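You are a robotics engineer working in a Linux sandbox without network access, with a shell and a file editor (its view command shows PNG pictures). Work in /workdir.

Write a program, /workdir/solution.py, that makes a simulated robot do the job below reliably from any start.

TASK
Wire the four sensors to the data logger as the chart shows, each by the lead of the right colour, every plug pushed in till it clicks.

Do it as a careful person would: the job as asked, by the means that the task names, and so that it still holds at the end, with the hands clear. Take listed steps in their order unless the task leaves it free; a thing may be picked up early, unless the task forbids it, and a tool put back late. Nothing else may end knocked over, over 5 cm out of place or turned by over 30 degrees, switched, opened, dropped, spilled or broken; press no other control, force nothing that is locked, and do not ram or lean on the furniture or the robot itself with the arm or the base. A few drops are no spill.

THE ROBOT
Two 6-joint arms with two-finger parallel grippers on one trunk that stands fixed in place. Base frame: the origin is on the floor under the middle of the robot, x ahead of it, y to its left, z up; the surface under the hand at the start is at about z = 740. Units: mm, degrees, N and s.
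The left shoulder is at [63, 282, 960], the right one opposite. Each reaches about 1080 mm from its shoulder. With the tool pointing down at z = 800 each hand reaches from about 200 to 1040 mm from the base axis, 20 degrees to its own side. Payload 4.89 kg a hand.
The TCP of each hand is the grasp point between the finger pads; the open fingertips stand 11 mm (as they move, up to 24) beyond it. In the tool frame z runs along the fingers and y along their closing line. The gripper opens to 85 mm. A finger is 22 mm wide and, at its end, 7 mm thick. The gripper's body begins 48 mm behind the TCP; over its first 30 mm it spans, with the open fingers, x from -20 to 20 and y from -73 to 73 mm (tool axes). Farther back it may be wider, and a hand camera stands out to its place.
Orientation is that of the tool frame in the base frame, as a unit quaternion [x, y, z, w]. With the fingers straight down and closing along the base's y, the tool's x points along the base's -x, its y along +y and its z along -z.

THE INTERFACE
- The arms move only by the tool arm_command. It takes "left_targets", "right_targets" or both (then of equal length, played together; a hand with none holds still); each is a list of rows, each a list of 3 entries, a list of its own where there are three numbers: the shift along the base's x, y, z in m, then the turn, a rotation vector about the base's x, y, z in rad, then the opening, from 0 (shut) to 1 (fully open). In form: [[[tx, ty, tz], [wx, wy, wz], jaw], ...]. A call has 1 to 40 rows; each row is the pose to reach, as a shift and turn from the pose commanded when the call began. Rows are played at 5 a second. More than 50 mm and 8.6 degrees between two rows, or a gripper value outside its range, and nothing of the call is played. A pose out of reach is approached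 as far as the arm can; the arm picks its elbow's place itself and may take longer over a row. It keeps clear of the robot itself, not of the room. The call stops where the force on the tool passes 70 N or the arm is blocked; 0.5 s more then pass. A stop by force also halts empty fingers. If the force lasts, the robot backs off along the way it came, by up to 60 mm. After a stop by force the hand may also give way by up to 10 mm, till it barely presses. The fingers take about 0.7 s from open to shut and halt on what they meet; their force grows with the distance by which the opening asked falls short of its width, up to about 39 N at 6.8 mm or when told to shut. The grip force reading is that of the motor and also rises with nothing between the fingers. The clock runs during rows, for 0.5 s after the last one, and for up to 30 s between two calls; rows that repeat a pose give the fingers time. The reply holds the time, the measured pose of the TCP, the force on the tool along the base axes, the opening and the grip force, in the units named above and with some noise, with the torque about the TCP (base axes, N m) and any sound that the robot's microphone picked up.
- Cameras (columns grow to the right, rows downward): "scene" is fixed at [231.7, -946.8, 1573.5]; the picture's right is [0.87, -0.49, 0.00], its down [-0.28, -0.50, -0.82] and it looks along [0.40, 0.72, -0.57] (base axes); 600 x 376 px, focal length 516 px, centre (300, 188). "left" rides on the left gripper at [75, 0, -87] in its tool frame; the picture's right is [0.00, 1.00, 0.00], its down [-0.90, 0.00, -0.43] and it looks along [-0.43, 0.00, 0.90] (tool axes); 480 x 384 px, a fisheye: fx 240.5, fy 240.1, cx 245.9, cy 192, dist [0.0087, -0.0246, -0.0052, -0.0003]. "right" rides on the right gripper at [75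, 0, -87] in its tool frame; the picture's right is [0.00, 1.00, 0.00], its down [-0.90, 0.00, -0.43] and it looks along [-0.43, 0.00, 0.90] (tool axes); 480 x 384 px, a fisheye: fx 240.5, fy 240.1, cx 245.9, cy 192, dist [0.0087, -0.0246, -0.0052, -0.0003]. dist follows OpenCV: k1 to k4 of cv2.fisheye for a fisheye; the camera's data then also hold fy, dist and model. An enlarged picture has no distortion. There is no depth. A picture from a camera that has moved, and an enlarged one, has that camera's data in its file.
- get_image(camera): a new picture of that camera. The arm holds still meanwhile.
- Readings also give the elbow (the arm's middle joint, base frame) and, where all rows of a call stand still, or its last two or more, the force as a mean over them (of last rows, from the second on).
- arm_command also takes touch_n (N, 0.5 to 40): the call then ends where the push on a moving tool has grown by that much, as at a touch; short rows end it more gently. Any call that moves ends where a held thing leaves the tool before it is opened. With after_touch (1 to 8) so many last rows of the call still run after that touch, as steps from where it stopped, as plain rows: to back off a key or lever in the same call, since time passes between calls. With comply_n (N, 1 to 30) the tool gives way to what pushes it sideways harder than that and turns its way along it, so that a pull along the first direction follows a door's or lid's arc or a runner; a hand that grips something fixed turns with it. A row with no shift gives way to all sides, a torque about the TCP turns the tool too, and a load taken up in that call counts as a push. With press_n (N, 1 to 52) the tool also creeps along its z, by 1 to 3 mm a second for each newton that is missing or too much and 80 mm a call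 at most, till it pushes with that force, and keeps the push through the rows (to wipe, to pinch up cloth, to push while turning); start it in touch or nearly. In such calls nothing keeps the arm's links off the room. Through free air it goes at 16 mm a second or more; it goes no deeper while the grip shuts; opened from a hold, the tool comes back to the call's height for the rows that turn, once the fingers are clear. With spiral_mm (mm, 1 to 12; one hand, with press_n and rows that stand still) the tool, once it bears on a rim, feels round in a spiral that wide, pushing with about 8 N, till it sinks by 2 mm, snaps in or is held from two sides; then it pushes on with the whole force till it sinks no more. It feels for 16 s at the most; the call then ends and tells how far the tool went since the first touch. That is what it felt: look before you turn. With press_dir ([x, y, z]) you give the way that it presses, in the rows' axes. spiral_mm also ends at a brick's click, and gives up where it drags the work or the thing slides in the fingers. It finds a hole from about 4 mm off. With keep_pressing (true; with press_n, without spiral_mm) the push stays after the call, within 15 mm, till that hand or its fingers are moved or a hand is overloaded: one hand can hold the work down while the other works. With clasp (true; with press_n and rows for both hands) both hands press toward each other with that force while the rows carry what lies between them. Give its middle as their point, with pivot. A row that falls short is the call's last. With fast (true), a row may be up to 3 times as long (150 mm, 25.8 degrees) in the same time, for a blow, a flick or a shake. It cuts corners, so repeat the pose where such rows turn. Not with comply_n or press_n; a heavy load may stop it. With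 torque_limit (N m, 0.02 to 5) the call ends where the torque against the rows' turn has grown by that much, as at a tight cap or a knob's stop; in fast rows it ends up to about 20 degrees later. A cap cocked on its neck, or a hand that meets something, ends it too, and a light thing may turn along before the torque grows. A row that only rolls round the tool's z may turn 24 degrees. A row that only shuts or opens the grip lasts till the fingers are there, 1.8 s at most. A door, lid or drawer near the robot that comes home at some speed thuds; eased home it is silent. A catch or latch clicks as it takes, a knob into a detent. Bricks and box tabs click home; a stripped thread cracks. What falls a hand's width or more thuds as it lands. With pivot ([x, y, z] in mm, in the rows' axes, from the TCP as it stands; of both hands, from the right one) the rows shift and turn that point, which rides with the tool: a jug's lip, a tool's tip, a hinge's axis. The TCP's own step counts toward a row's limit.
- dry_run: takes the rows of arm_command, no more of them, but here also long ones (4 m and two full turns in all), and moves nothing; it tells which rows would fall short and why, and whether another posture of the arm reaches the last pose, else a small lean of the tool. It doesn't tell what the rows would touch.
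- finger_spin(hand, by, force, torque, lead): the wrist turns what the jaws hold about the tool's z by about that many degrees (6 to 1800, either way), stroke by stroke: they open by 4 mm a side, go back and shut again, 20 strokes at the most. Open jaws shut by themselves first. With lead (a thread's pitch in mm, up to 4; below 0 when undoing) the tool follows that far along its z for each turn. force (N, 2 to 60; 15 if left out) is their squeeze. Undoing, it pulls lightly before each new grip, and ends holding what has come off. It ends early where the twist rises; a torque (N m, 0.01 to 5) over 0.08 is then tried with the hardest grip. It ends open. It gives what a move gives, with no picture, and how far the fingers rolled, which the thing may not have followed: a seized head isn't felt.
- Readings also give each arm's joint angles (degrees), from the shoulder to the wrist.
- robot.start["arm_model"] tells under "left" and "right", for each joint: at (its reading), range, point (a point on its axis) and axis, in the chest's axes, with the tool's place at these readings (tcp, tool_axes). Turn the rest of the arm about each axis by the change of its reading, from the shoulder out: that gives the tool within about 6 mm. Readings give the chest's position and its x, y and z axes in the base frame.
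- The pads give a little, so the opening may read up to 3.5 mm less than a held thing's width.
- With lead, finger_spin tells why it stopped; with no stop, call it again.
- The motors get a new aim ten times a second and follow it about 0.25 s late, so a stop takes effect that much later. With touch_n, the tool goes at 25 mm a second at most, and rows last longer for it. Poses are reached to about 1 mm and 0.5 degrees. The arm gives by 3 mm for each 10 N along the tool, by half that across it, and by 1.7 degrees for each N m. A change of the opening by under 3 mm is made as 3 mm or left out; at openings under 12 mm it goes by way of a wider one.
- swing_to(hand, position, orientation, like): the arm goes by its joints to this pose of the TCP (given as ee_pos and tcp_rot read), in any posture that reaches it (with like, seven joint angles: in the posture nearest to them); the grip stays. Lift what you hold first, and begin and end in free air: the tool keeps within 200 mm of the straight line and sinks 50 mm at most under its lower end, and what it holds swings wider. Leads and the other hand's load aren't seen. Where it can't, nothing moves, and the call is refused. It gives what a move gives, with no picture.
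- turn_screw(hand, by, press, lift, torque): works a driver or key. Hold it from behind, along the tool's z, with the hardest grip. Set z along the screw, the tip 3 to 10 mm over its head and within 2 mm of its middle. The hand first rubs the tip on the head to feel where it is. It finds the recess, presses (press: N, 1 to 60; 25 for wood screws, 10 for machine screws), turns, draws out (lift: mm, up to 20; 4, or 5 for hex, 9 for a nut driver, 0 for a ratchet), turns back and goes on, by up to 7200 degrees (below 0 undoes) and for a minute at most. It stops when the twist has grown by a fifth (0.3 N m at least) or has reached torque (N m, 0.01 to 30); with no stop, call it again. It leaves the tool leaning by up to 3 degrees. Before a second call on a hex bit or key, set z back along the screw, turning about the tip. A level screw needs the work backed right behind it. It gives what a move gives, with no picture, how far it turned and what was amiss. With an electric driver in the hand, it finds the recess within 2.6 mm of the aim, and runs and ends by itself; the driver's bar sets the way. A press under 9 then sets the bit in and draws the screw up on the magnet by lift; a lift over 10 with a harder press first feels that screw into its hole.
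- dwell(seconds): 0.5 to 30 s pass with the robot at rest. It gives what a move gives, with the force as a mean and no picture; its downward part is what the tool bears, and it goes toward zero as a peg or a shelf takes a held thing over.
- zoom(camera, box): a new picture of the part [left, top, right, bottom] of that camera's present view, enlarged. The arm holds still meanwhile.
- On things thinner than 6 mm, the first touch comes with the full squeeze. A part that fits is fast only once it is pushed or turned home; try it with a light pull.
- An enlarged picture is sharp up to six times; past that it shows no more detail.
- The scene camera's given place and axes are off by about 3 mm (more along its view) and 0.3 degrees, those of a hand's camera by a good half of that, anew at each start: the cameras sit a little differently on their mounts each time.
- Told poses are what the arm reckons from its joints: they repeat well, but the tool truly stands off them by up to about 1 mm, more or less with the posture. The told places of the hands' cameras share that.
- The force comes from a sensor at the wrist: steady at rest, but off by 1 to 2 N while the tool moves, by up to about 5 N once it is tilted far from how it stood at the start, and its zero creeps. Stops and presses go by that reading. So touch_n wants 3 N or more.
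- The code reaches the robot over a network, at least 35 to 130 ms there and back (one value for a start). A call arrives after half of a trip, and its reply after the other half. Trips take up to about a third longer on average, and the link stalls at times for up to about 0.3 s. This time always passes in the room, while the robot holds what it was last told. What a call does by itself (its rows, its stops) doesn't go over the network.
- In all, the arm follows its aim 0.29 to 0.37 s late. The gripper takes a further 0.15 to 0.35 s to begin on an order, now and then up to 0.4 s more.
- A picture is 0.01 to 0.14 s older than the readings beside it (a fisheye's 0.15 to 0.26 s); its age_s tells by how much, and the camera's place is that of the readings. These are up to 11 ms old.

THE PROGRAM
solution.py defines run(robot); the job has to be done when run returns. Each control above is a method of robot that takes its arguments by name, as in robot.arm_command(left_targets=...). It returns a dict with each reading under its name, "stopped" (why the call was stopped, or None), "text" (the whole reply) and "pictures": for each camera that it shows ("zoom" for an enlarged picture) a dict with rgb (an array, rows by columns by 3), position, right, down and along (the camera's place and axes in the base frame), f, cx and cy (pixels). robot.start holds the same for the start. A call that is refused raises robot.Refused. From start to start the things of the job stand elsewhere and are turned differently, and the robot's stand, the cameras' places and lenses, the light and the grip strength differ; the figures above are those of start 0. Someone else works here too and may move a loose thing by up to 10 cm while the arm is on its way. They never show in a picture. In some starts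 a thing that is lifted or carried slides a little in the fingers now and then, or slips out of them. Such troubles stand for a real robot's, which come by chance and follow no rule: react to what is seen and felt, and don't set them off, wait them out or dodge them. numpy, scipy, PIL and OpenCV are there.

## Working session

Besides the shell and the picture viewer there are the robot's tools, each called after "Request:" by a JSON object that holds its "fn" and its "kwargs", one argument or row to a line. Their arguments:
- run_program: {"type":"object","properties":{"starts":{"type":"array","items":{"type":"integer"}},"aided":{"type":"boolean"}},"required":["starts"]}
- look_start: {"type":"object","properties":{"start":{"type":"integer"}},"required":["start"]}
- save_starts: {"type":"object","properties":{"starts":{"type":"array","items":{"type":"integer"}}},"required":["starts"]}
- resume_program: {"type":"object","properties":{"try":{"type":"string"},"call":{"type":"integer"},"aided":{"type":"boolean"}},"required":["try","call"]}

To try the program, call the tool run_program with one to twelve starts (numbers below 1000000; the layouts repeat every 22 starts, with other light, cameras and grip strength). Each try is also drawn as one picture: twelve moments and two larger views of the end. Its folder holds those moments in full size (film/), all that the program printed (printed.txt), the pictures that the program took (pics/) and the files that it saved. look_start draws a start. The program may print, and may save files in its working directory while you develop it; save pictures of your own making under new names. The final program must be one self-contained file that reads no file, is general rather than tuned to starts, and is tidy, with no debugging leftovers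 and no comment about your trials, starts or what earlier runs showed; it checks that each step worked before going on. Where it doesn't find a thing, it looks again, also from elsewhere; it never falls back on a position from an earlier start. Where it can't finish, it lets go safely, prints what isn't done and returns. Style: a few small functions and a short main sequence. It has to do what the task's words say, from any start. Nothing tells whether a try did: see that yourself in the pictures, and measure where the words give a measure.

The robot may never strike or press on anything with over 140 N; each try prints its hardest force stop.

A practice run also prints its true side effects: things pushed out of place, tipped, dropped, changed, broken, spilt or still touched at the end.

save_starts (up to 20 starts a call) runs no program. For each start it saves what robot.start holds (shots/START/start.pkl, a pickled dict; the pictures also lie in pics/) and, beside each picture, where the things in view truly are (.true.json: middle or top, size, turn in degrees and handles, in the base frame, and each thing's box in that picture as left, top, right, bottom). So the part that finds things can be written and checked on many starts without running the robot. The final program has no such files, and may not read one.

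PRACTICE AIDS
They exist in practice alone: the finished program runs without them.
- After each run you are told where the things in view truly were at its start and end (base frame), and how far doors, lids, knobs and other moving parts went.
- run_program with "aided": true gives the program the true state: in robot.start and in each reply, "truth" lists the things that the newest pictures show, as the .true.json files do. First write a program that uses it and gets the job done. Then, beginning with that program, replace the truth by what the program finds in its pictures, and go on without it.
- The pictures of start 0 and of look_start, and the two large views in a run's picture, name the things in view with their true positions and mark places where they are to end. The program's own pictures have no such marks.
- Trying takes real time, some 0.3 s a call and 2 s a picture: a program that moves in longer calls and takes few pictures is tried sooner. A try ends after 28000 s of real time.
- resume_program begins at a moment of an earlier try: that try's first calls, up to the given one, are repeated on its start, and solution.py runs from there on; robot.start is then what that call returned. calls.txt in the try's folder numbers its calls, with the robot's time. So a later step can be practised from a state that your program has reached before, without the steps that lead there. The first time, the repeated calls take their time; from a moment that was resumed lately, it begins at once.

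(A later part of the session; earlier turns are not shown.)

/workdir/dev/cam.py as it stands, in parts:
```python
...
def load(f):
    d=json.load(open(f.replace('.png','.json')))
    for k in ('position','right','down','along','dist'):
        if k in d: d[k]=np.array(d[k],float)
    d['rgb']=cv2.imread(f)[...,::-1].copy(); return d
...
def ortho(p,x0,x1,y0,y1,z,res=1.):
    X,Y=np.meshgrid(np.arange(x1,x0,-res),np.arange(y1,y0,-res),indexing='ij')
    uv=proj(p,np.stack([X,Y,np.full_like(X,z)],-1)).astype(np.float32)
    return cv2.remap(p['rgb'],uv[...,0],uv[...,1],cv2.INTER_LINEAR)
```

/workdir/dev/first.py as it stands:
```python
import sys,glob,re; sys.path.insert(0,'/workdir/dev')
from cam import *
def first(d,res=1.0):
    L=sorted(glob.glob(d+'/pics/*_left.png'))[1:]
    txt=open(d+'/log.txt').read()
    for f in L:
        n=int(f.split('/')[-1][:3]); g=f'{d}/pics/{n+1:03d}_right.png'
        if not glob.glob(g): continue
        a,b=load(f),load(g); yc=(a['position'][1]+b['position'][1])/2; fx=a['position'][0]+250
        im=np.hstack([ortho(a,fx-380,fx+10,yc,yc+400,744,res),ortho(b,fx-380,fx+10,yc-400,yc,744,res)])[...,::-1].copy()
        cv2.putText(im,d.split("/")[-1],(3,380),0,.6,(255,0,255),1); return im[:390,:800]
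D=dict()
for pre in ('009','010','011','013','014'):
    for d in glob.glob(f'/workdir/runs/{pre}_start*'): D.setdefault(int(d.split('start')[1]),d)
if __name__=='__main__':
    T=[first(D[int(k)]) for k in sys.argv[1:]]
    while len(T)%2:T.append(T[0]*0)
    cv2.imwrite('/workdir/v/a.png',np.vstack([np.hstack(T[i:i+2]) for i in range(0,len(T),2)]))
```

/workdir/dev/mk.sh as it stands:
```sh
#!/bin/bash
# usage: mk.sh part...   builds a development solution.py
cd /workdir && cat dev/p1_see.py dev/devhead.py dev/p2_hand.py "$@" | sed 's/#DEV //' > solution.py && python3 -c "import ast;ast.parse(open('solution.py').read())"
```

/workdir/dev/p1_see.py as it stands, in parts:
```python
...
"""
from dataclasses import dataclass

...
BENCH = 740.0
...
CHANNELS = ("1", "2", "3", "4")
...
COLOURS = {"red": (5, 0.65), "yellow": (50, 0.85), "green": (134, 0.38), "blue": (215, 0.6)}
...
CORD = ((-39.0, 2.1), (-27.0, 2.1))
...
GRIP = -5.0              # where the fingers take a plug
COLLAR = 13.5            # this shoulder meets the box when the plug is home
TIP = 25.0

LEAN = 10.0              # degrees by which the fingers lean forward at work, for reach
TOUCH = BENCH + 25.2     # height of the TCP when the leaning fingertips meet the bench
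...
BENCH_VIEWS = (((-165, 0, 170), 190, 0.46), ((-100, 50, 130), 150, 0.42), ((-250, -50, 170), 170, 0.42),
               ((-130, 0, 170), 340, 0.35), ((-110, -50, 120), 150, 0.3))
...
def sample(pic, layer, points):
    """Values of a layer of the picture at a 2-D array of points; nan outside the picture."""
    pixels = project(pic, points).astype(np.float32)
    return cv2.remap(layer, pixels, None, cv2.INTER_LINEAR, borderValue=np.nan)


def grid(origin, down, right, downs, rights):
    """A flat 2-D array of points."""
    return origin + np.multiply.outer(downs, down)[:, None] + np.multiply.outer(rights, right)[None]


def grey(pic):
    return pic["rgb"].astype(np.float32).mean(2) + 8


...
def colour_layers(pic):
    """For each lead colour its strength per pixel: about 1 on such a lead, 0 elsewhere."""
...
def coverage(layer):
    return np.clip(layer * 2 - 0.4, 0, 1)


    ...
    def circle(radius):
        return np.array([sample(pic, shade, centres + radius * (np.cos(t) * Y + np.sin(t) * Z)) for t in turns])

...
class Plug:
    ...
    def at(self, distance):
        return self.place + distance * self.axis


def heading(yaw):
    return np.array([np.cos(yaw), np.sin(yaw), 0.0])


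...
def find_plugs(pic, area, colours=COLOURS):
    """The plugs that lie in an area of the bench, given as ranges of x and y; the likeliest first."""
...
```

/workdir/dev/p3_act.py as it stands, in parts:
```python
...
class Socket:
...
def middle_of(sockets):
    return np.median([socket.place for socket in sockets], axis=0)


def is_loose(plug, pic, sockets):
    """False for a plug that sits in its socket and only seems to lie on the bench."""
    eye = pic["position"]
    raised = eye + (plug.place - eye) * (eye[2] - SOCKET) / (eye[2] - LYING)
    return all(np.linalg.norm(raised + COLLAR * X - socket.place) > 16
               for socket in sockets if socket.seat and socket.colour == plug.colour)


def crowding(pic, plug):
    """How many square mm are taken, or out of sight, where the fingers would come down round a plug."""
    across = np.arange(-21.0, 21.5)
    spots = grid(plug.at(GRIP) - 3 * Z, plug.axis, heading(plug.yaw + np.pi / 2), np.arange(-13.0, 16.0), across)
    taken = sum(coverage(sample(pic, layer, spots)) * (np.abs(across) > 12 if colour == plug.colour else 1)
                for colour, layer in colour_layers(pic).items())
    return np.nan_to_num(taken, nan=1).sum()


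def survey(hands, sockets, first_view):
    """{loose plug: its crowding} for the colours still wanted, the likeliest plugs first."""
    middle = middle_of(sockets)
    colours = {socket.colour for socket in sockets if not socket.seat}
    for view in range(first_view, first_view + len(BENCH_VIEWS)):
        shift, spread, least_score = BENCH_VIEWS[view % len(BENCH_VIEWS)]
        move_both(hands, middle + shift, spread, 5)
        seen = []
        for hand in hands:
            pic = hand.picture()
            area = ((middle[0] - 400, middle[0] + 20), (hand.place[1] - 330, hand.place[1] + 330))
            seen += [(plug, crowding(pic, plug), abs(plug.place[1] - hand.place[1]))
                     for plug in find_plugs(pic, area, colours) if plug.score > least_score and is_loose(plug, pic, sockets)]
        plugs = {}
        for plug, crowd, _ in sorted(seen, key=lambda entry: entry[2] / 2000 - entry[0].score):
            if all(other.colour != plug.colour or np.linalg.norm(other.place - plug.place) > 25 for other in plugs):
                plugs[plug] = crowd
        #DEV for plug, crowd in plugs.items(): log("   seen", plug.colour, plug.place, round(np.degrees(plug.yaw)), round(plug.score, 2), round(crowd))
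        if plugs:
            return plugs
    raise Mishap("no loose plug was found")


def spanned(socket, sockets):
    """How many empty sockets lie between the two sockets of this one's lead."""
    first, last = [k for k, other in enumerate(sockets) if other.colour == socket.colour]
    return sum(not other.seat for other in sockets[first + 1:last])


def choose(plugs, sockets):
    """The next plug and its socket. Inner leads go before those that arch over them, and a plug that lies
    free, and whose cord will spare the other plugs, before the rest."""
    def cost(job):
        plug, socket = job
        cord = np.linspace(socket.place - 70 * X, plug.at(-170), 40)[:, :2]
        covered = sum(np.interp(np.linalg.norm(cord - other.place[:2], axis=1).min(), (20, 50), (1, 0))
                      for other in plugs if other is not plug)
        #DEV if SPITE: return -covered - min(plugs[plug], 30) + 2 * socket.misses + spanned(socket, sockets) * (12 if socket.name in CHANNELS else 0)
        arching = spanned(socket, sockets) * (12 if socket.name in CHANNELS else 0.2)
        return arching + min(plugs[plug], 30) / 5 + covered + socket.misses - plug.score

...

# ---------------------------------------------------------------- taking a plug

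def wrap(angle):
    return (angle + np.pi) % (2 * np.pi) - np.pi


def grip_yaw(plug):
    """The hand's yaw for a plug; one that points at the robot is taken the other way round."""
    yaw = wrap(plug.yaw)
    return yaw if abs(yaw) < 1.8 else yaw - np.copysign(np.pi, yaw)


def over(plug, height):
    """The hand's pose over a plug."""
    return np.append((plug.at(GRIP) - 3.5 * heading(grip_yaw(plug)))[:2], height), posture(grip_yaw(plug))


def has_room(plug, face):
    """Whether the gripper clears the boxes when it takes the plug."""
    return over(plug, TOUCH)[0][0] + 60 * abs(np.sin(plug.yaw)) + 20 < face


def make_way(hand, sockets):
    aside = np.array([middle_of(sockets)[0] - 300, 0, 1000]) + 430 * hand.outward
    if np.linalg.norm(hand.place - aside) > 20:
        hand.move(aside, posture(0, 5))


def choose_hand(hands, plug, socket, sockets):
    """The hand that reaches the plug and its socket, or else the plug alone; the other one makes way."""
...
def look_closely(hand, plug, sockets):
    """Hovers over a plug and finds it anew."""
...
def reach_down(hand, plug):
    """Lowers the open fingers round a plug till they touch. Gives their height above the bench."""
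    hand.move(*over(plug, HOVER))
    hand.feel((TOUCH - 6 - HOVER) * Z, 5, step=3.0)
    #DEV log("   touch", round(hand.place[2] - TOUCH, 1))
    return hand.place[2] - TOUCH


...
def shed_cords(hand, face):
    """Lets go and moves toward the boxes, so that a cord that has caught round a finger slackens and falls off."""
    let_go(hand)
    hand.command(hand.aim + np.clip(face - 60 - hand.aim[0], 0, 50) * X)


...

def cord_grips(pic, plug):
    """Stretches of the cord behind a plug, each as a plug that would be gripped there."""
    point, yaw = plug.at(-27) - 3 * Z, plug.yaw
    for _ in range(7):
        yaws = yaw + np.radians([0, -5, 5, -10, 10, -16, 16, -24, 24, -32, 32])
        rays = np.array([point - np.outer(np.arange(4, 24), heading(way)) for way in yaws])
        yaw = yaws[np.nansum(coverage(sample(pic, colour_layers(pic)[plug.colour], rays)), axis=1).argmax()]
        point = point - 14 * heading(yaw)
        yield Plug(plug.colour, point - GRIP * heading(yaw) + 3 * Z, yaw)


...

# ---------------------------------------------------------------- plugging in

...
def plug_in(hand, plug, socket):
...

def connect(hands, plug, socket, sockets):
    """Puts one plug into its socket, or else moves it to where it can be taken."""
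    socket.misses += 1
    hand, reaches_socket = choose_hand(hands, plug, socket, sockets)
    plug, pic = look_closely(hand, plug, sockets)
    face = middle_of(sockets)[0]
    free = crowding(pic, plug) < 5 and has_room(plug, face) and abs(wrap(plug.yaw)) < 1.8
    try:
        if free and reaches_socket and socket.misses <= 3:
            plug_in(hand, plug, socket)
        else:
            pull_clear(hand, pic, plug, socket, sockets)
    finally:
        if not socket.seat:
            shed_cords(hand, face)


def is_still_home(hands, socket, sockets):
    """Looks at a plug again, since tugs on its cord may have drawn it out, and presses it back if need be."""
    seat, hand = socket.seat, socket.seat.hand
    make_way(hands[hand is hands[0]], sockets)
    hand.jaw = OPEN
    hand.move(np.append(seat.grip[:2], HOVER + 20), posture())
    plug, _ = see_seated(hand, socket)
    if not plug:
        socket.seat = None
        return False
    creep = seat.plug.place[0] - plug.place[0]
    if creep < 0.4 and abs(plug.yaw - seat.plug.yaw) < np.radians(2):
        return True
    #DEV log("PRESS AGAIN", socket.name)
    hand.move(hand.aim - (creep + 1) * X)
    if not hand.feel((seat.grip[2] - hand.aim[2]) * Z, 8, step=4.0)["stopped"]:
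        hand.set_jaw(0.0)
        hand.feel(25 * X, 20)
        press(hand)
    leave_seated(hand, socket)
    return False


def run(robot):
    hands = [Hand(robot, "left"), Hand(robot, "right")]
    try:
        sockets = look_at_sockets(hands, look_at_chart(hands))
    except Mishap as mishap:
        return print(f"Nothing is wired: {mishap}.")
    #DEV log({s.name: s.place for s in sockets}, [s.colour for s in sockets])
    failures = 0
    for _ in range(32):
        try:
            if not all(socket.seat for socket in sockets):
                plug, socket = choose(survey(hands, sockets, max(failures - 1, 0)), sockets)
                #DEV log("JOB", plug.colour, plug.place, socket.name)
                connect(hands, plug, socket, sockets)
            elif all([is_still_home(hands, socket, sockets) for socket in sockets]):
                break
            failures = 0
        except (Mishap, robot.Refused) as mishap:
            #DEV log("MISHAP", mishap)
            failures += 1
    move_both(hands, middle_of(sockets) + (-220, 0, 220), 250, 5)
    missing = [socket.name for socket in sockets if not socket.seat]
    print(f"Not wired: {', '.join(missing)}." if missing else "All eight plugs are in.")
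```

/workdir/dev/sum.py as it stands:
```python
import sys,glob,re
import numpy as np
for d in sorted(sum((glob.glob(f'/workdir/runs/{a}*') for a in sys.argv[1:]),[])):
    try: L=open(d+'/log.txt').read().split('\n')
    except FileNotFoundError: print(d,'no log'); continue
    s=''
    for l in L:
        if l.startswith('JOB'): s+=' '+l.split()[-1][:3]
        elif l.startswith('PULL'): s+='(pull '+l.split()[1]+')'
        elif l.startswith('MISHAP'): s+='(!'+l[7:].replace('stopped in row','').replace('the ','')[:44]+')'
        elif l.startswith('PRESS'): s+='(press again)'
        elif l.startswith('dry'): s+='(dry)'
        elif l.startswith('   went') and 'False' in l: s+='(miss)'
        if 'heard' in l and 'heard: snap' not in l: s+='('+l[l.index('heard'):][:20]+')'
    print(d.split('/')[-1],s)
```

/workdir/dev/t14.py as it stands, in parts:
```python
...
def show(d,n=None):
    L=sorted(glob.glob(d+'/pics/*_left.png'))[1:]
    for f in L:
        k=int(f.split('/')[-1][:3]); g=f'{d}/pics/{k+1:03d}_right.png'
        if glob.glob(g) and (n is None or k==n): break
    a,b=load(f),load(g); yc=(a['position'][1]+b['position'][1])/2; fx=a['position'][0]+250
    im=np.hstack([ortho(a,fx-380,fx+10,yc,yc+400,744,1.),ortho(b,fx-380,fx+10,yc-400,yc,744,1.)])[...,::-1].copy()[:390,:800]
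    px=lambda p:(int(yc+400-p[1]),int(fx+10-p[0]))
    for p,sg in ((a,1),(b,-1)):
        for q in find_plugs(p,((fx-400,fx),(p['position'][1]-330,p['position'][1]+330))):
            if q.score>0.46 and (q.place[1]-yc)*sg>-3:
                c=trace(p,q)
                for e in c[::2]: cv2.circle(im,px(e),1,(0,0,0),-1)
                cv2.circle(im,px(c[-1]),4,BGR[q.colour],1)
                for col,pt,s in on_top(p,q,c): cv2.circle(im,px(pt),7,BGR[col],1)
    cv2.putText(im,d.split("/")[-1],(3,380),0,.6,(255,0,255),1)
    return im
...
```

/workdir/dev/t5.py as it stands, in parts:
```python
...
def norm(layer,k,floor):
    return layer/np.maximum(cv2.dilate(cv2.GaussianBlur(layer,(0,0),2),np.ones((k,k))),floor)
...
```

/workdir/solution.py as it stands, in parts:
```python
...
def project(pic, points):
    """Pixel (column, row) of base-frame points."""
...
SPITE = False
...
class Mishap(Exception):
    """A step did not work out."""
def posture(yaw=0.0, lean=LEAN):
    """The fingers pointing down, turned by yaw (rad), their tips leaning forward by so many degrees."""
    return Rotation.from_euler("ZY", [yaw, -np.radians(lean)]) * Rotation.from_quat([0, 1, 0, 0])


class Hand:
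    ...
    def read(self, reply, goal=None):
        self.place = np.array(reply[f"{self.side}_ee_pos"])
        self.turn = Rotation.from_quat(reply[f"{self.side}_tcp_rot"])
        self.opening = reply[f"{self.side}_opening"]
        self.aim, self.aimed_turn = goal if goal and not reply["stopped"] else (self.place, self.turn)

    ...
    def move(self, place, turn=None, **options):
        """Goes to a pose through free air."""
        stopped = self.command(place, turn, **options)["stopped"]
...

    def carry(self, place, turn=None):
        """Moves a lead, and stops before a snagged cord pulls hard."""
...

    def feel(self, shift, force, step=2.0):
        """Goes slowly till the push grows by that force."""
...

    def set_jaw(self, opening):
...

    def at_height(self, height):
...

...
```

View /workdir/v/a.png

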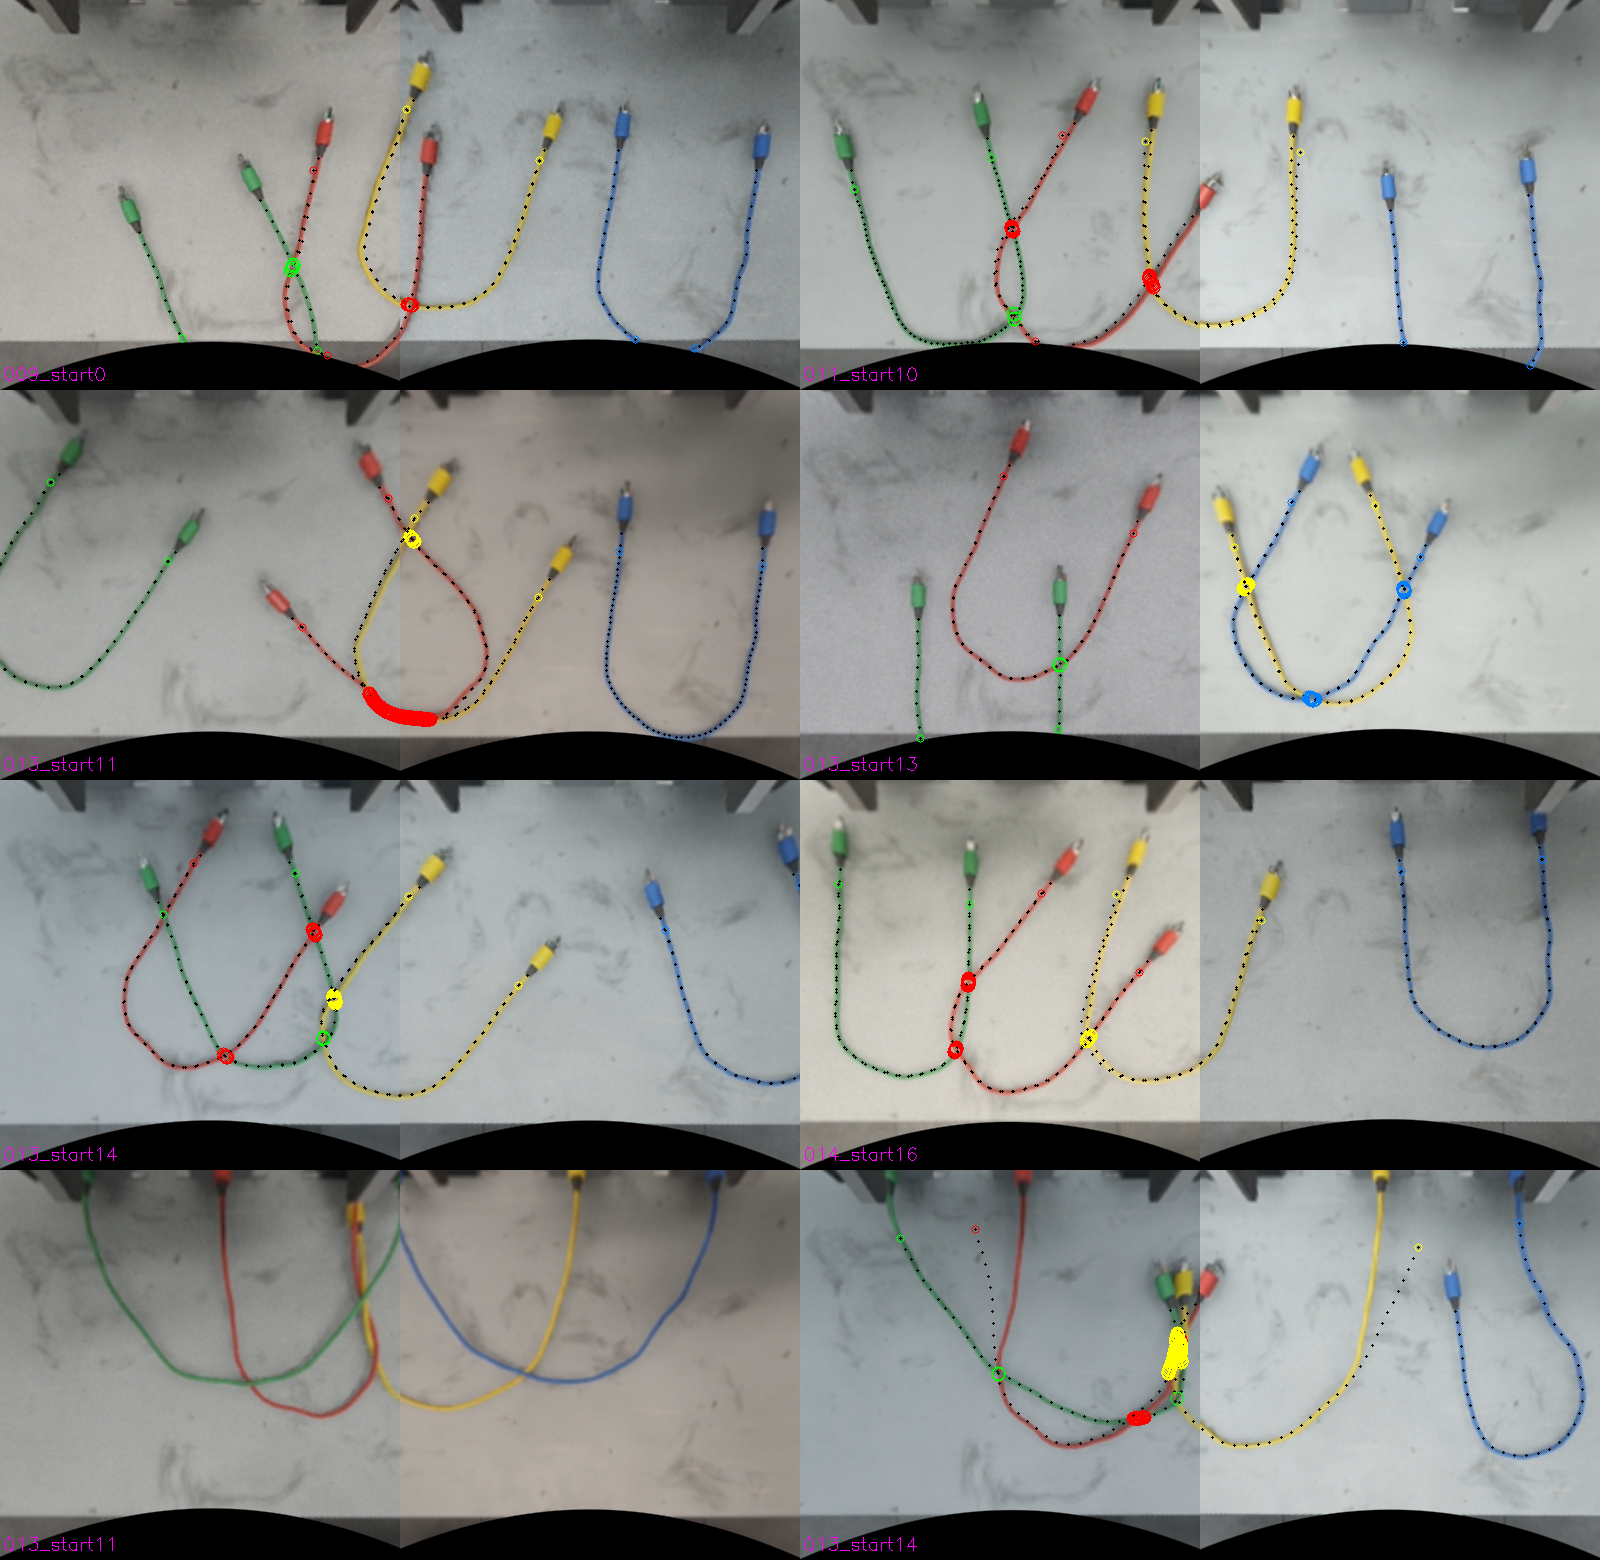

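```bash
cd /workdir/dev; cp p1_see.py p1_v13.py; cp p3_act.py p3_v13.py; python3 - <<'EOF'
s=open('p1_see.py').read()
def rep(a,b):
    global s
    assert s.count(a)==1,a
    s=s.replace(a,b)
rep('''TIP = 25.0
''','''TIP = 25.0
STEP = 6                 # between the points by which a cord is followed
''')
s+='''

# ---------------------------------------------------------------- cords

def shown(pic, colours, points):
    """How far leads of these colours cover each of a 2-D array of points, from 0 to 1."""
    layer = sum((colour_layers(pic)[colour] for colour in colours), np.zeros_like(grey(pic)))
    return np.nan_to_num(coverage(sample(pic, layer, points)))


def trace(pic, plug):
    """Points along a plug's cord, also under other cords, as far as it can be followed."""
    turns = np.radians(np.arange(-50, 51, 2.5))
    points, yaw = [plug.at(CORD[1][0]) - 4 * Z], plug.yaw
    for _ in range(50):
        rays = np.array([points[-1] - np.outer(np.arange(2, 18), heading(yaw + turn)) for turn in turns])
        fit = np.maximum(shown(pic, [plug.colour], rays), 0.35 * shown(pic, COLOURS, rays)).mean(1)
        fit = ndimage.gaussian_filter1d(fit, 2) - 0.08 * np.abs(turns)
        if fit.max() < 0.17 and len(points) > 1:
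            break
        yaw += turns[fit.argmax()]
        points.append(points[-1] - STEP * heading(yaw))
    return np.array(points)


def cords_on_top(pic, colour, cord):
    """(colour, place, mm along the cord) for each point at which another cord hides this one."""
    places = np.linspace(cord[:-1], cord[1:], STEP, endpoint=False, axis=1).reshape(-1, 3)
    sides = np.repeat(np.cross(np.diff(cord, axis=0), Z) / STEP, STEP, axis=0)
    band = places[:, None] + np.arange(-3, 3.1, 0.5)[:, None] * sides[:, None]
    shares = {name: shown(pic, [name], band).mean(1) for name in COLOURS}
    own = shares.pop(colour)
    hidden = own < 0.5 * np.percentile(own, 70)
    return [(name, places[k], k) for name, share in shares.items() for k in np.nonzero(hidden & (share > 0.3))[0]]


def crowding(pic, plug):
    """How many square mm are taken, or out of sight, where the fingers would come down round a plug."""
    across = np.arange(-21.0, 21.5)
    spots = grid(plug.at(GRIP) - 3 * Z, plug.axis, heading(plug.yaw + np.pi / 2), np.arange(-13.0, 16.0), across)
    taken = sum(coverage(sample(pic, layer, spots)) * (np.abs(across) > 12 if colour == plug.colour else 1)
                for colour, layer in colour_layers(pic).items())
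    return np.nan_to_num(taken, nan=1).sum()


class End:
    """A loose end of a lead, as one picture shows it."""

    def __init__(self, pic, plug):
        self.pic, self.plug, self.colour, self.place = pic, plug, plug.colour, plug.place
        self.cord = trace(pic, plug)
        self.on_top = cords_on_top(pic, plug.colour, self.cord)
        self.crowding = crowding(pic, plug)
        self.bend = self.cord[:190 // STEP][-1]    # about here the cord stays put while the plug is carried

    def grips(self):
        """Stretches of the cord, each as a plug that would be gripped there, with its distance from the real one."""
        for k in range(2, len(self.cord) - 4, 2):
            x, y, _ = self.cord[k - 2] - self.cord[k + 2]
            yaw = np.arctan2(y, x)
            yield Plug(self.colour, self.cord[k] - GRIP * heading(yaw) + 4 * Z, yaw), k * STEP - CORD[1][0]
'''
open('p1_see.py','w').write(s)

s=open('p3_act.py').read()
a=s.index('def crowding('); b=s.index('# ---------------------------------------------------------------- taking a plug')
s=s[:a]+'''def survey(hands, sockets, first_view):
    """The loose ends, the likeliest first. Looks from other places while some are missing."""
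    middle = middle_of(sockets)
    wanted = Counter(socket.colour for socket in sockets if not socket.seat)
    ends = []
    for count in range(len(BENCH_VIEWS)):
        shift, spread, least_score = BENCH_VIEWS[(first_view + count) % len(BENCH_VIEWS)]
        move_both(hands, middle + shift, spread, 5)
        seen = []
        for hand in hands:
            pic = hand.picture()
            area = ((middle[0] - 400, middle[0] + 20), (hand.place[1] - 330, hand.place[1] + 330))
            seen += [(plug.score - abs(plug.place[1] - hand.place[1]) / 1000, pic, plug)
                     for plug in find_plugs(pic, area, wanted) if plug.score > least_score and is_loose(plug, pic, sockets)]
        for _, pic, plug in sorted(seen, key=lambda entry: -entry[0]):
            alike = [end for end in ends if end.colour == plug.colour]
            if len(alike) < wanted[plug.colour] and all(np.linalg.norm(end.place - plug.place) > 25 for end in alike):
                ends.append(End(pic, plug))
                #DEV log("   seen", count, plug.colour, plug.place, round(np.degrees(plug.yaw)), round(plug.score, 2), round(ends[-1].crowding), sorted({(k // 20 * 20, c) for c, _, k in ends[-1].on_top}))
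        if len(ends) == sum(wanted.values()) or (ends and count >= 2):
            return ends
    raise Mishap("no loose plug was found")


# ---------------------------------------------------------------- choosing the next plug

def pair_up(ends, sockets):
    """{loose end: the socket that it should go into}"""
    jobs = {}
    for colour in COLOURS:
        empty = [socket for socket in sockets if socket.colour == colour and not socket.seat]
        own = sorted((end for end in ends if end.colour == colour), key=lambda end: -end.place[1])
        if len(own) == 1:
            empty.sort(key=lambda socket: abs(socket.place[1] - own[0].place[1]))
        jobs.update(zip(own, empty))
    return jobs


def spanned(socket, sockets):
    """How many empty sockets lie between the two sockets of this one's lead."""
    first, last = [k for k, other in enumerate(sockets) if other.colour == socket.colour]
    return sum(not other.seat for other in sockets[first + 1:last])


def upset(end, socket, other):
    """From 0 to 1, how surely plugging this end in would drag another loose plug along, or cover it."""
    def near(distance):
        return np.interp(distance, (70, 200), (1, 0))

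    dragged = [near(along) * near(np.linalg.norm(place - other.place)) for colour, place, along in end.on_top if colour == other.colour]
    straight = socket.place - 90 * X
    cord = np.vstack([np.linspace(socket.place, straight, 20), np.linspace(straight, end.bend, 40)])
    covered = np.interp(np.linalg.norm((cord - other.place)[:, :2], axis=1).min(), (22, 50), (1, 0))
    return max(covered, *dragged, 0) if other is not end else 0


def choose(ends, sockets):
    """The next loose end, its socket, and whether it is only to be moved out of another's way.

    Inner leads go before those that arch over them; ends that lie free, on top and near go before the rest.
    """
    jobs = pair_up(ends, sockets)

    def cost(end):
        socket = jobs[end]
        harm = sum(upset(end, socket, other) for other in jobs)
        arching = spanned(socket, sockets) * (12 if socket.name in CHANNELS else 0.2)
        far = np.linalg.norm(end.place - socket.place) / 150
        #DEV log("   cost", socket.name, "harm", round(harm, 2), "far", round(far, 2), "arch", arching, "crowd", round(end.crowding))
        #DEV if SPITE: return -harm - min(end.crowding, 30) + 2 * socket.misses + arching
        return 4 * harm + arching + far + min(end.crowding, 25) / 5 + socket.misses + socket.pulls / 2

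    best = min(jobs, key=cost)
    for other, socket in jobs.items():
        #DEV if SPITE: break
        if upset(best, jobs[best], other) > 0.4 and other.crowding < 5 and socket.pulls + socket.misses < 2:
            return other, socket, True
    return best, jobs[best], False


'''+s[b:]
a=s.index('def has_room('); b=s.index('def make_way(')
s=s[:a]+'''def has_room(plug, sockets):
    """Whether the gripper clears the boxes, and the plugs in them, when it takes the plug."""
    x, y, _ = over(plug, TOUCH)[0]
    beside_one = any(socket.seat and abs(socket.place[1] - y) < 32 for socket in sockets)
    return x + 20 + max(60 * abs(np.sin(plug.yaw)), 50 * beside_one) < middle_of(sockets)[0]


'''+s[b:]
a=s.index('def cord_grips('); b=s.index('# ---------------------------------------------------------------- plugging in')
s=s[:a]+'''def anchor(colour, sockets):
    """Where the cord of a lead with one end plugged in begins to bend freely, or None."""
    return next((socket.place - 60 * X for socket in sockets if socket.seat and socket.colour == colour), None)


def free_spot(end, socket, sockets):
    """A place near a plug that is clear of cords, also of those to come, and to which it gets without tangling."""
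    places = grid(end.place * Y + socket.place * X + BENCH * Z, X, Y, np.arange(-280, -70, 2.0), np.arange(-170, 170, 2.0))
    room = ndimage.distance_transform_edt(shown(end.pic, set(COLOURS) - {end.colour}, places) < 0.3, 2.0)
    places, room = places[::4, ::4].reshape(-1, 3), room[::4, ::4].ravel()
    cost = np.linalg.norm(places - end.place, axis=1) / 5 - np.minimum(room, 40)
    cost += np.maximum(np.abs(socket.place[0] - 165 - places[:, 0]) - 70, 0)
    cost += np.max([np.interp(np.abs(places[:, 1] - other.place[1]), (25, 55), (25, 0))
                    for other in sockets if other is not socket], axis=0)
    barriers = {colour for colour, _, _ in end.on_top} | {other.colour for other in sockets if other.seat}
    for colour in set(COLOURS) - {end.colour}:
        cost += 15 * shown(end.pic, [colour], np.linspace(places, end.bend, 100, axis=1)[:, :80]).max(1)
        cost += 35 * shown(end.pic, [colour], np.linspace(places, end.place, 100, axis=1)[:, :85]).max(1) * (colour in barriers)
    if anchor(end.colour, sockets) is not None:
        cost += np.maximum(np.linalg.norm(places - anchor(end.colour, sockets), axis=1) - 290, 0)
    return places[cost.argmin()]


def take_hold(hand, grip, least, most):
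    """Shuts the fingers on a plug or cord, their tips within these heights above the bench, and lifts it a little."""
    height = reach_down(hand, grip)
    if height > most:
        raise Mishap("the fingers came down on something")
    hand.move(hand.at_height(TOUCH + max(height + 0.7, least)))
    hand.set_jaw(0.0)
    hand.carry(hand.aim + 10 * Z)


def shift_plug(hand, plug, spot):
    """Takes a plug by its upper half, above any cord beside it, and lays it down at a spot, facing the boxes."""
    #DEV log("PULL body", plug.place, round(np.degrees(plug.yaw)), "to", spot)
    take_hold(hand, plug, 4.6, 6.5)
    turn = posture(np.clip(grip_yaw(plug) - wrap(plug.yaw), -1.7, 1.7))
    hand.carry(hand.aim + 6 * Z)
    hand.carry(np.append((spot + GRIP * X)[:2], hand.aim[2]), turn)
    hand.feel(-15 * Z, 5, step=3.0)


def draw_cord(hand, grip, lag, sockets):
    """Takes a cord lag mm behind its plug and draws it on, till the plug lies about where the fingers were."""
    goal = grip.place - min(lag + 15, 170) * grip.axis
    fixed = anchor(grip.colour, sockets)
    if fixed is not None:
        goal = fixed + (goal - fixed) * min((410 - lag) / np.linalg.norm(goal - fixed), 1)
    #DEV log("PULL cord", grip.place, round(np.degrees(grip.yaw)), "lag", lag, "to", goal)
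    take_hold(hand, grip, 0.0, 2.5)
    hand.carry(np.append(goal[:2], hand.aim[2]))


def pull_clear(hand, end, plug, socket, sockets):
    """Frees a plug that can't be taken where it lies. Each try takes the lead at another place."""
    grips = [(grip, lag) for grip, lag in end.grips() if crowding(end.pic, grip) < 5 and has_room(grip, sockets)
             and grip.place[0] > socket.place[0] - 320][::3]
    if has_room(plug, sockets):
        covered = any(along < 12 for _, _, along in end.on_top) or end.crowding > 110
        grips.insert(1 if covered else 0, (plug, 0))
    if not grips:
        raise Mishap("there is no room to take the lead")
    grip, lag = grips[socket.pulls % len(grips)]
    socket.pulls, socket.misses = socket.pulls + 1, 0
    if lag:
        draw_cord(hand, grip, lag, sockets)
    else:
        shift_plug(hand, plug, free_spot(end, socket, sockets))


'''+s[b:]
a=s.index('def connect('); b=s.index('def is_still_home(')
s=s[:a]+'''def connect(hands, end, socket, in_the_way, sockets):
    """Puts one plug into its socket, or else moves it to where it is free."""
    socket.misses += 1
    hand, reaches_socket = choose_hand(hands, end.plug, socket, sockets)
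    plug, pic = look_closely(hand, end.plug, sockets)
    free = crowding(pic, plug) < 5 and has_room(plug, sockets) and abs(wrap(plug.yaw)) < 1.8
    try:
        if free and reaches_socket and socket.misses <= 3 and not in_the_way:
            plug_in(hand, plug, socket)
        else:
            pull_clear(hand, end, plug, socket, sockets)
    finally:
        if not socket.seat:
            shed_cords(hand, socket.place[0])


'''+s[b:]
rep('''                plug, socket = choose(survey(hands, sockets, max(failures - 1, 0)), sockets)
                #DEV log("JOB", plug.colour, plug.place, socket.name)
                connect(hands, plug, socket, sockets)
''','''                end, socket, in_the_way = choose(survey(hands, sockets, max(failures - 1, 0)), sockets)
                #DEV log("JOB", end.colour, end.place, socket.name + ("~" if in_the_way else ""))
                connect(hands, end, socket, in_the_way, sockets)
''')
rep("range(32)","range(44)")
open('p3_act.py','w').write(s)
s=open('p1_see.py').read()
rep("from dataclasses import","from collections import Counter\nfrom dataclasses import")
open('p1_see.py','w').write(s)
EOF
sed -i "s/s+=' '+l.split()\[-1\]\[:3\]/s+=' '+l.split()[-1][:3].rstrip('~')+('~' if l.endswith('~') else '')/" sum.py
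./mk.sh dev/p3_act.py
cat > t15.py <<'EOF'
import sys,glob,re; sys.path.insert(0,'/workdir/dev')
from cam import load,ortho
import first
exec(open('/workdir/solution.py').read())
LOG=[]
def log(*a): LOG.append(' '.join(str(x) for x in a))
BGR=dict(red=(0,0,255),green=(0,255,0),yellow=(0,255,255),blue=(255,128,0))
class H:
    def __init__(s,p): s.p=p; s.place=p['position']+[85,0,-80]
    def picture(s): return s.p
def move_both(*a): pass
def show(d,n=None,seated=()):
    for f in sorted(glob.glob(d+'/pics/*_left.png'))[1:]:
        k=int(f.split('/')[-1][:3]); g=f'{d}/pics/{k+1:03d}_right.png'
        if glob.glob(g) and (n is None or k==n): break
    a,b=load(f),load(g); yc=round((a['position'][1]+b['position'][1])/100)*50; fx=round((a['position'][0]+250-32)/50)*50+32
    sockets=[Socket(nm,c,np.array([fx,yc+y,780.]),seat=nm in seated) for nm,c,y in (('GPS','green',300),('LEAN','red',180),('1','red',60),('2','green',20),('3','blue',-20),('4','yellow',-60),('LAMBDA','yellow',-180),('BEACON','blue',-300))]
    im=np.hstack([ortho(a,fx-380,fx+10,yc,yc+400,744,1.),ortho(b,fx-380,fx+10,yc-400,yc,744,1.)])[...,::-1].copy()[:390,:800]
    px=lambda p:(int(yc+400-p[1]),int(fx+10-p[0]))
    LOG.clear(); ends=survey([H(a),H(b)],sockets,0); e,s,park=choose(ends,sockets); jobs=pair_up(ends,sockets)
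    C={l.split()[1]:l.split() for l in LOG if l.startswith('   cost')}
    for q,so in jobs.items():
        for col,pt,_ in q.on_top: cv2.circle(im,px(pt),7,BGR[col],1)
        c=C[so.name]; cv2.putText(im,f'{so.name[:3]} h{c[3]} c{c[9]}',(px(q.place)[0]-40,px(q.place)[1]-26),0,.42,(0,0,0),1)
        cv2.arrowedLine(im,px(q.place),px(free_spot(q,so,sockets)),(255,255,255),1)
    for so in sockets: cv2.circle(im,px(so.place),5,BGR[so.colour],-1)
    cv2.circle(im,px(e.place),20,(255,0,255) if park else (0,0,0),2)
    cv2.putText(im,d.split("/")[-1],(3,380),0,.6,(255,0,255),1)
    return im
T=[show(first.D[int(k)]) if k.isdigit() else show('/workdir/runs/'+k.split(':')[0],int(k.split(':')[1]),k.split(':')[2].split(',')) for k in sys.argv[1:]]
while len(T)%2:T.append(T[0]*0)
cv2.imwrite('/workdir/v/a.png',np.vstack([np.hstack(T[i:i+2]) for i in range(0,len(T),2)]))
EOF
time python3 t15.py 0 4 9 10 11 14 19 21
```

```text
real	0m47.886s
user	0m47.662s
sys	0m0.447s
```

View /workdir/v/a.png

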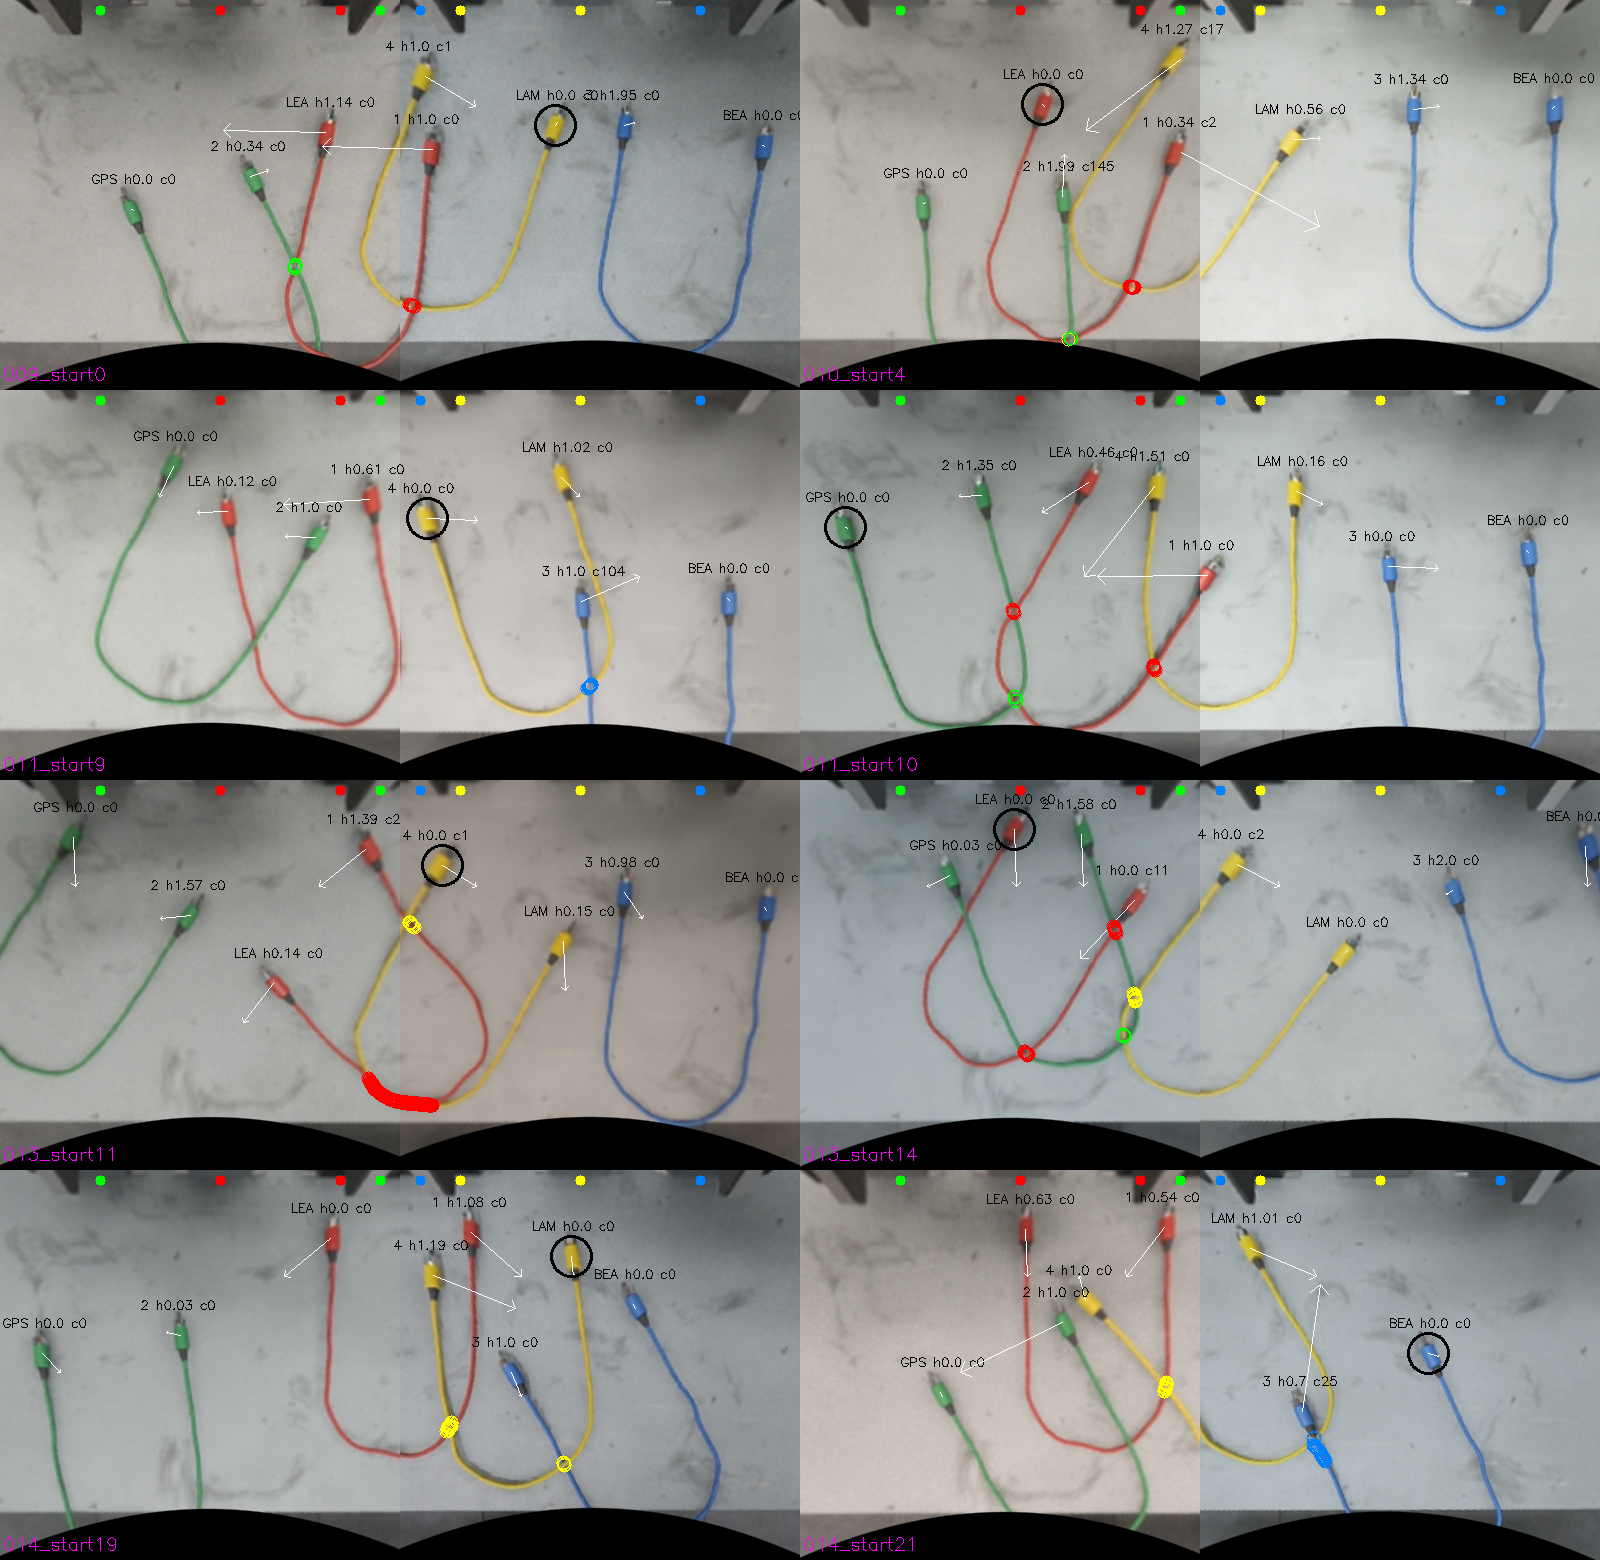

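```bash
cd /workdir/dev; cat > t16.py <<'EOF'
import sys,glob,re; sys.path.insert(0,'/workdir/dev')
from cam import load,ortho
import first
exec(open('/workdir/solution.py').read())
np.set_printoptions(precision=2,linewidth=250)
T=[]
for st,guess in ((9,(718,223)),(14,(795,239)),(21,(785,222)),(0,(760,76))):
    d=first.D[st]
    for f in sorted(glob.glob(d+'/pics/*_left.png'))[1:]:
        k=int(f.split('/')[-1][:3]); g=f'{d}/pics/{k+1:03d}_right.png'
        if glob.glob(g): break
    pic=load(f); q=find_plugs(pic,[(c-70,c+70) for c in guess],['red'])[0]; cord=trace(pic,q)
    places = np.linspace(cord[:-1], cord[1:], STEP, endpoint=False, axis=1).reshape(-1, 3)
    sides = np.repeat(np.cross(np.diff(cord, axis=0), Z) / STEP, STEP, axis=0)
    band = places[:, None] + np.arange(-3, 3.1, 0.5)[:, None] * sides[:, None]
    sh={n:shown(pic,[n],band).mean(1) for n in COLOURS}
    k=np.convolve(sh['green'],np.ones(9),'same').argmax(); 
    print(st,k,np.percentile(sh['red'],70)); print(sh['red'][k-10:k+11]); print(sh['green'][k-10:k+11]); print(sh['yellow'][k-10:k+11])
    c=project(pic,places[k]).astype(int); T.append(cv2.resize(pic['rgb'][max(c[1]-16,0):c[1]+16,c[0]-16:c[0]+16,::-1],(320,320),interpolation=cv2.INTER_NEAREST))
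cv2.imwrite('/workdir/v/a.png',np.hstack(T))
EOF
python3 t16.py
```

```text
9 105 0.8518906
[0.78 0.77 0.77 0.77 0.76 0.7  0.56 0.42 0.11 0.   0.   0.   0.   0.   0.   0.12 0.44 0.6  0.7  0.79 0.8 ]
[0.   0.   0.   0.   0.   0.   0.   0.   0.01 0.07 0.28 0.3  0.24 0.21 0.1  0.   0.   0.   0.   0.   0.  ]
[0.   0.   0.   0.   0.   0.   0.11 0.07 0.1  0.11 0.   0.   0.   0.   0.11 0.13 0.08 0.09 0.   0.   0.  ]
14 69 0.835564
[0.86 0.86 0.86 0.86 0.87 0.82 0.73 0.59 0.15 0.   0.   0.   0.   0.   0.01 0.33 0.58 0.69 0.78 0.84 0.86]
[0.   0.   0.   0.   0.   0.   0.   0.01 0.08 0.2  0.25 0.19 0.23 0.09 0.02 0.   0.   0.   0.   0.   0.  ]
[0.   0.   0.   0.   0.   0.   0.02 0.05 0.11 0.13 0.   0.   0.   0.   0.08 0.08 0.09 0.07 0.02 0.   0.  ]
21 264 0.85215545
[0.85 0.86 0.86 0.85 0.82 0.82 0.81 0.79 0.67 0.21 0.   0.   0.   0.   0.   0.11 0.6  0.75 0.82 0.85 0.84]
[0.   0.   0.   0.   0.   0.   0.   0.   0.   0.   0.   0.01 0.15 0.15 0.01 0.   0.   0.   0.   0.   0.  ]
[0.   0.   0.   0.   0.   0.   0.   0.   0.   0.09 0.11 0.   0.   0.   0.03 0.12 0.05 0.01 0.   0.   0.  ]
0 110 0.80135655
[0.75 0.7  0.67 0.63 0.59 0.36 0.26 0.04 0.   0.   0.   0.   0.   0.   0.18 0.5  0.59 0.63 0.73 0.78 0.78]
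[0.   0.   0.   0.   0.   0.01 0.04 0.12 0.38 0.62 0.85 0.7  0.33 0.24 0.06 0.   0.   0.   0.   0.   0.  ]
[0.   0.   0.01 0.04 0.07 0.13 0.12 0.05 0.   0.   0.   0.   0.   0.05 0.09 0.08 0.11 0.1  0.   0.   0.  ]
```

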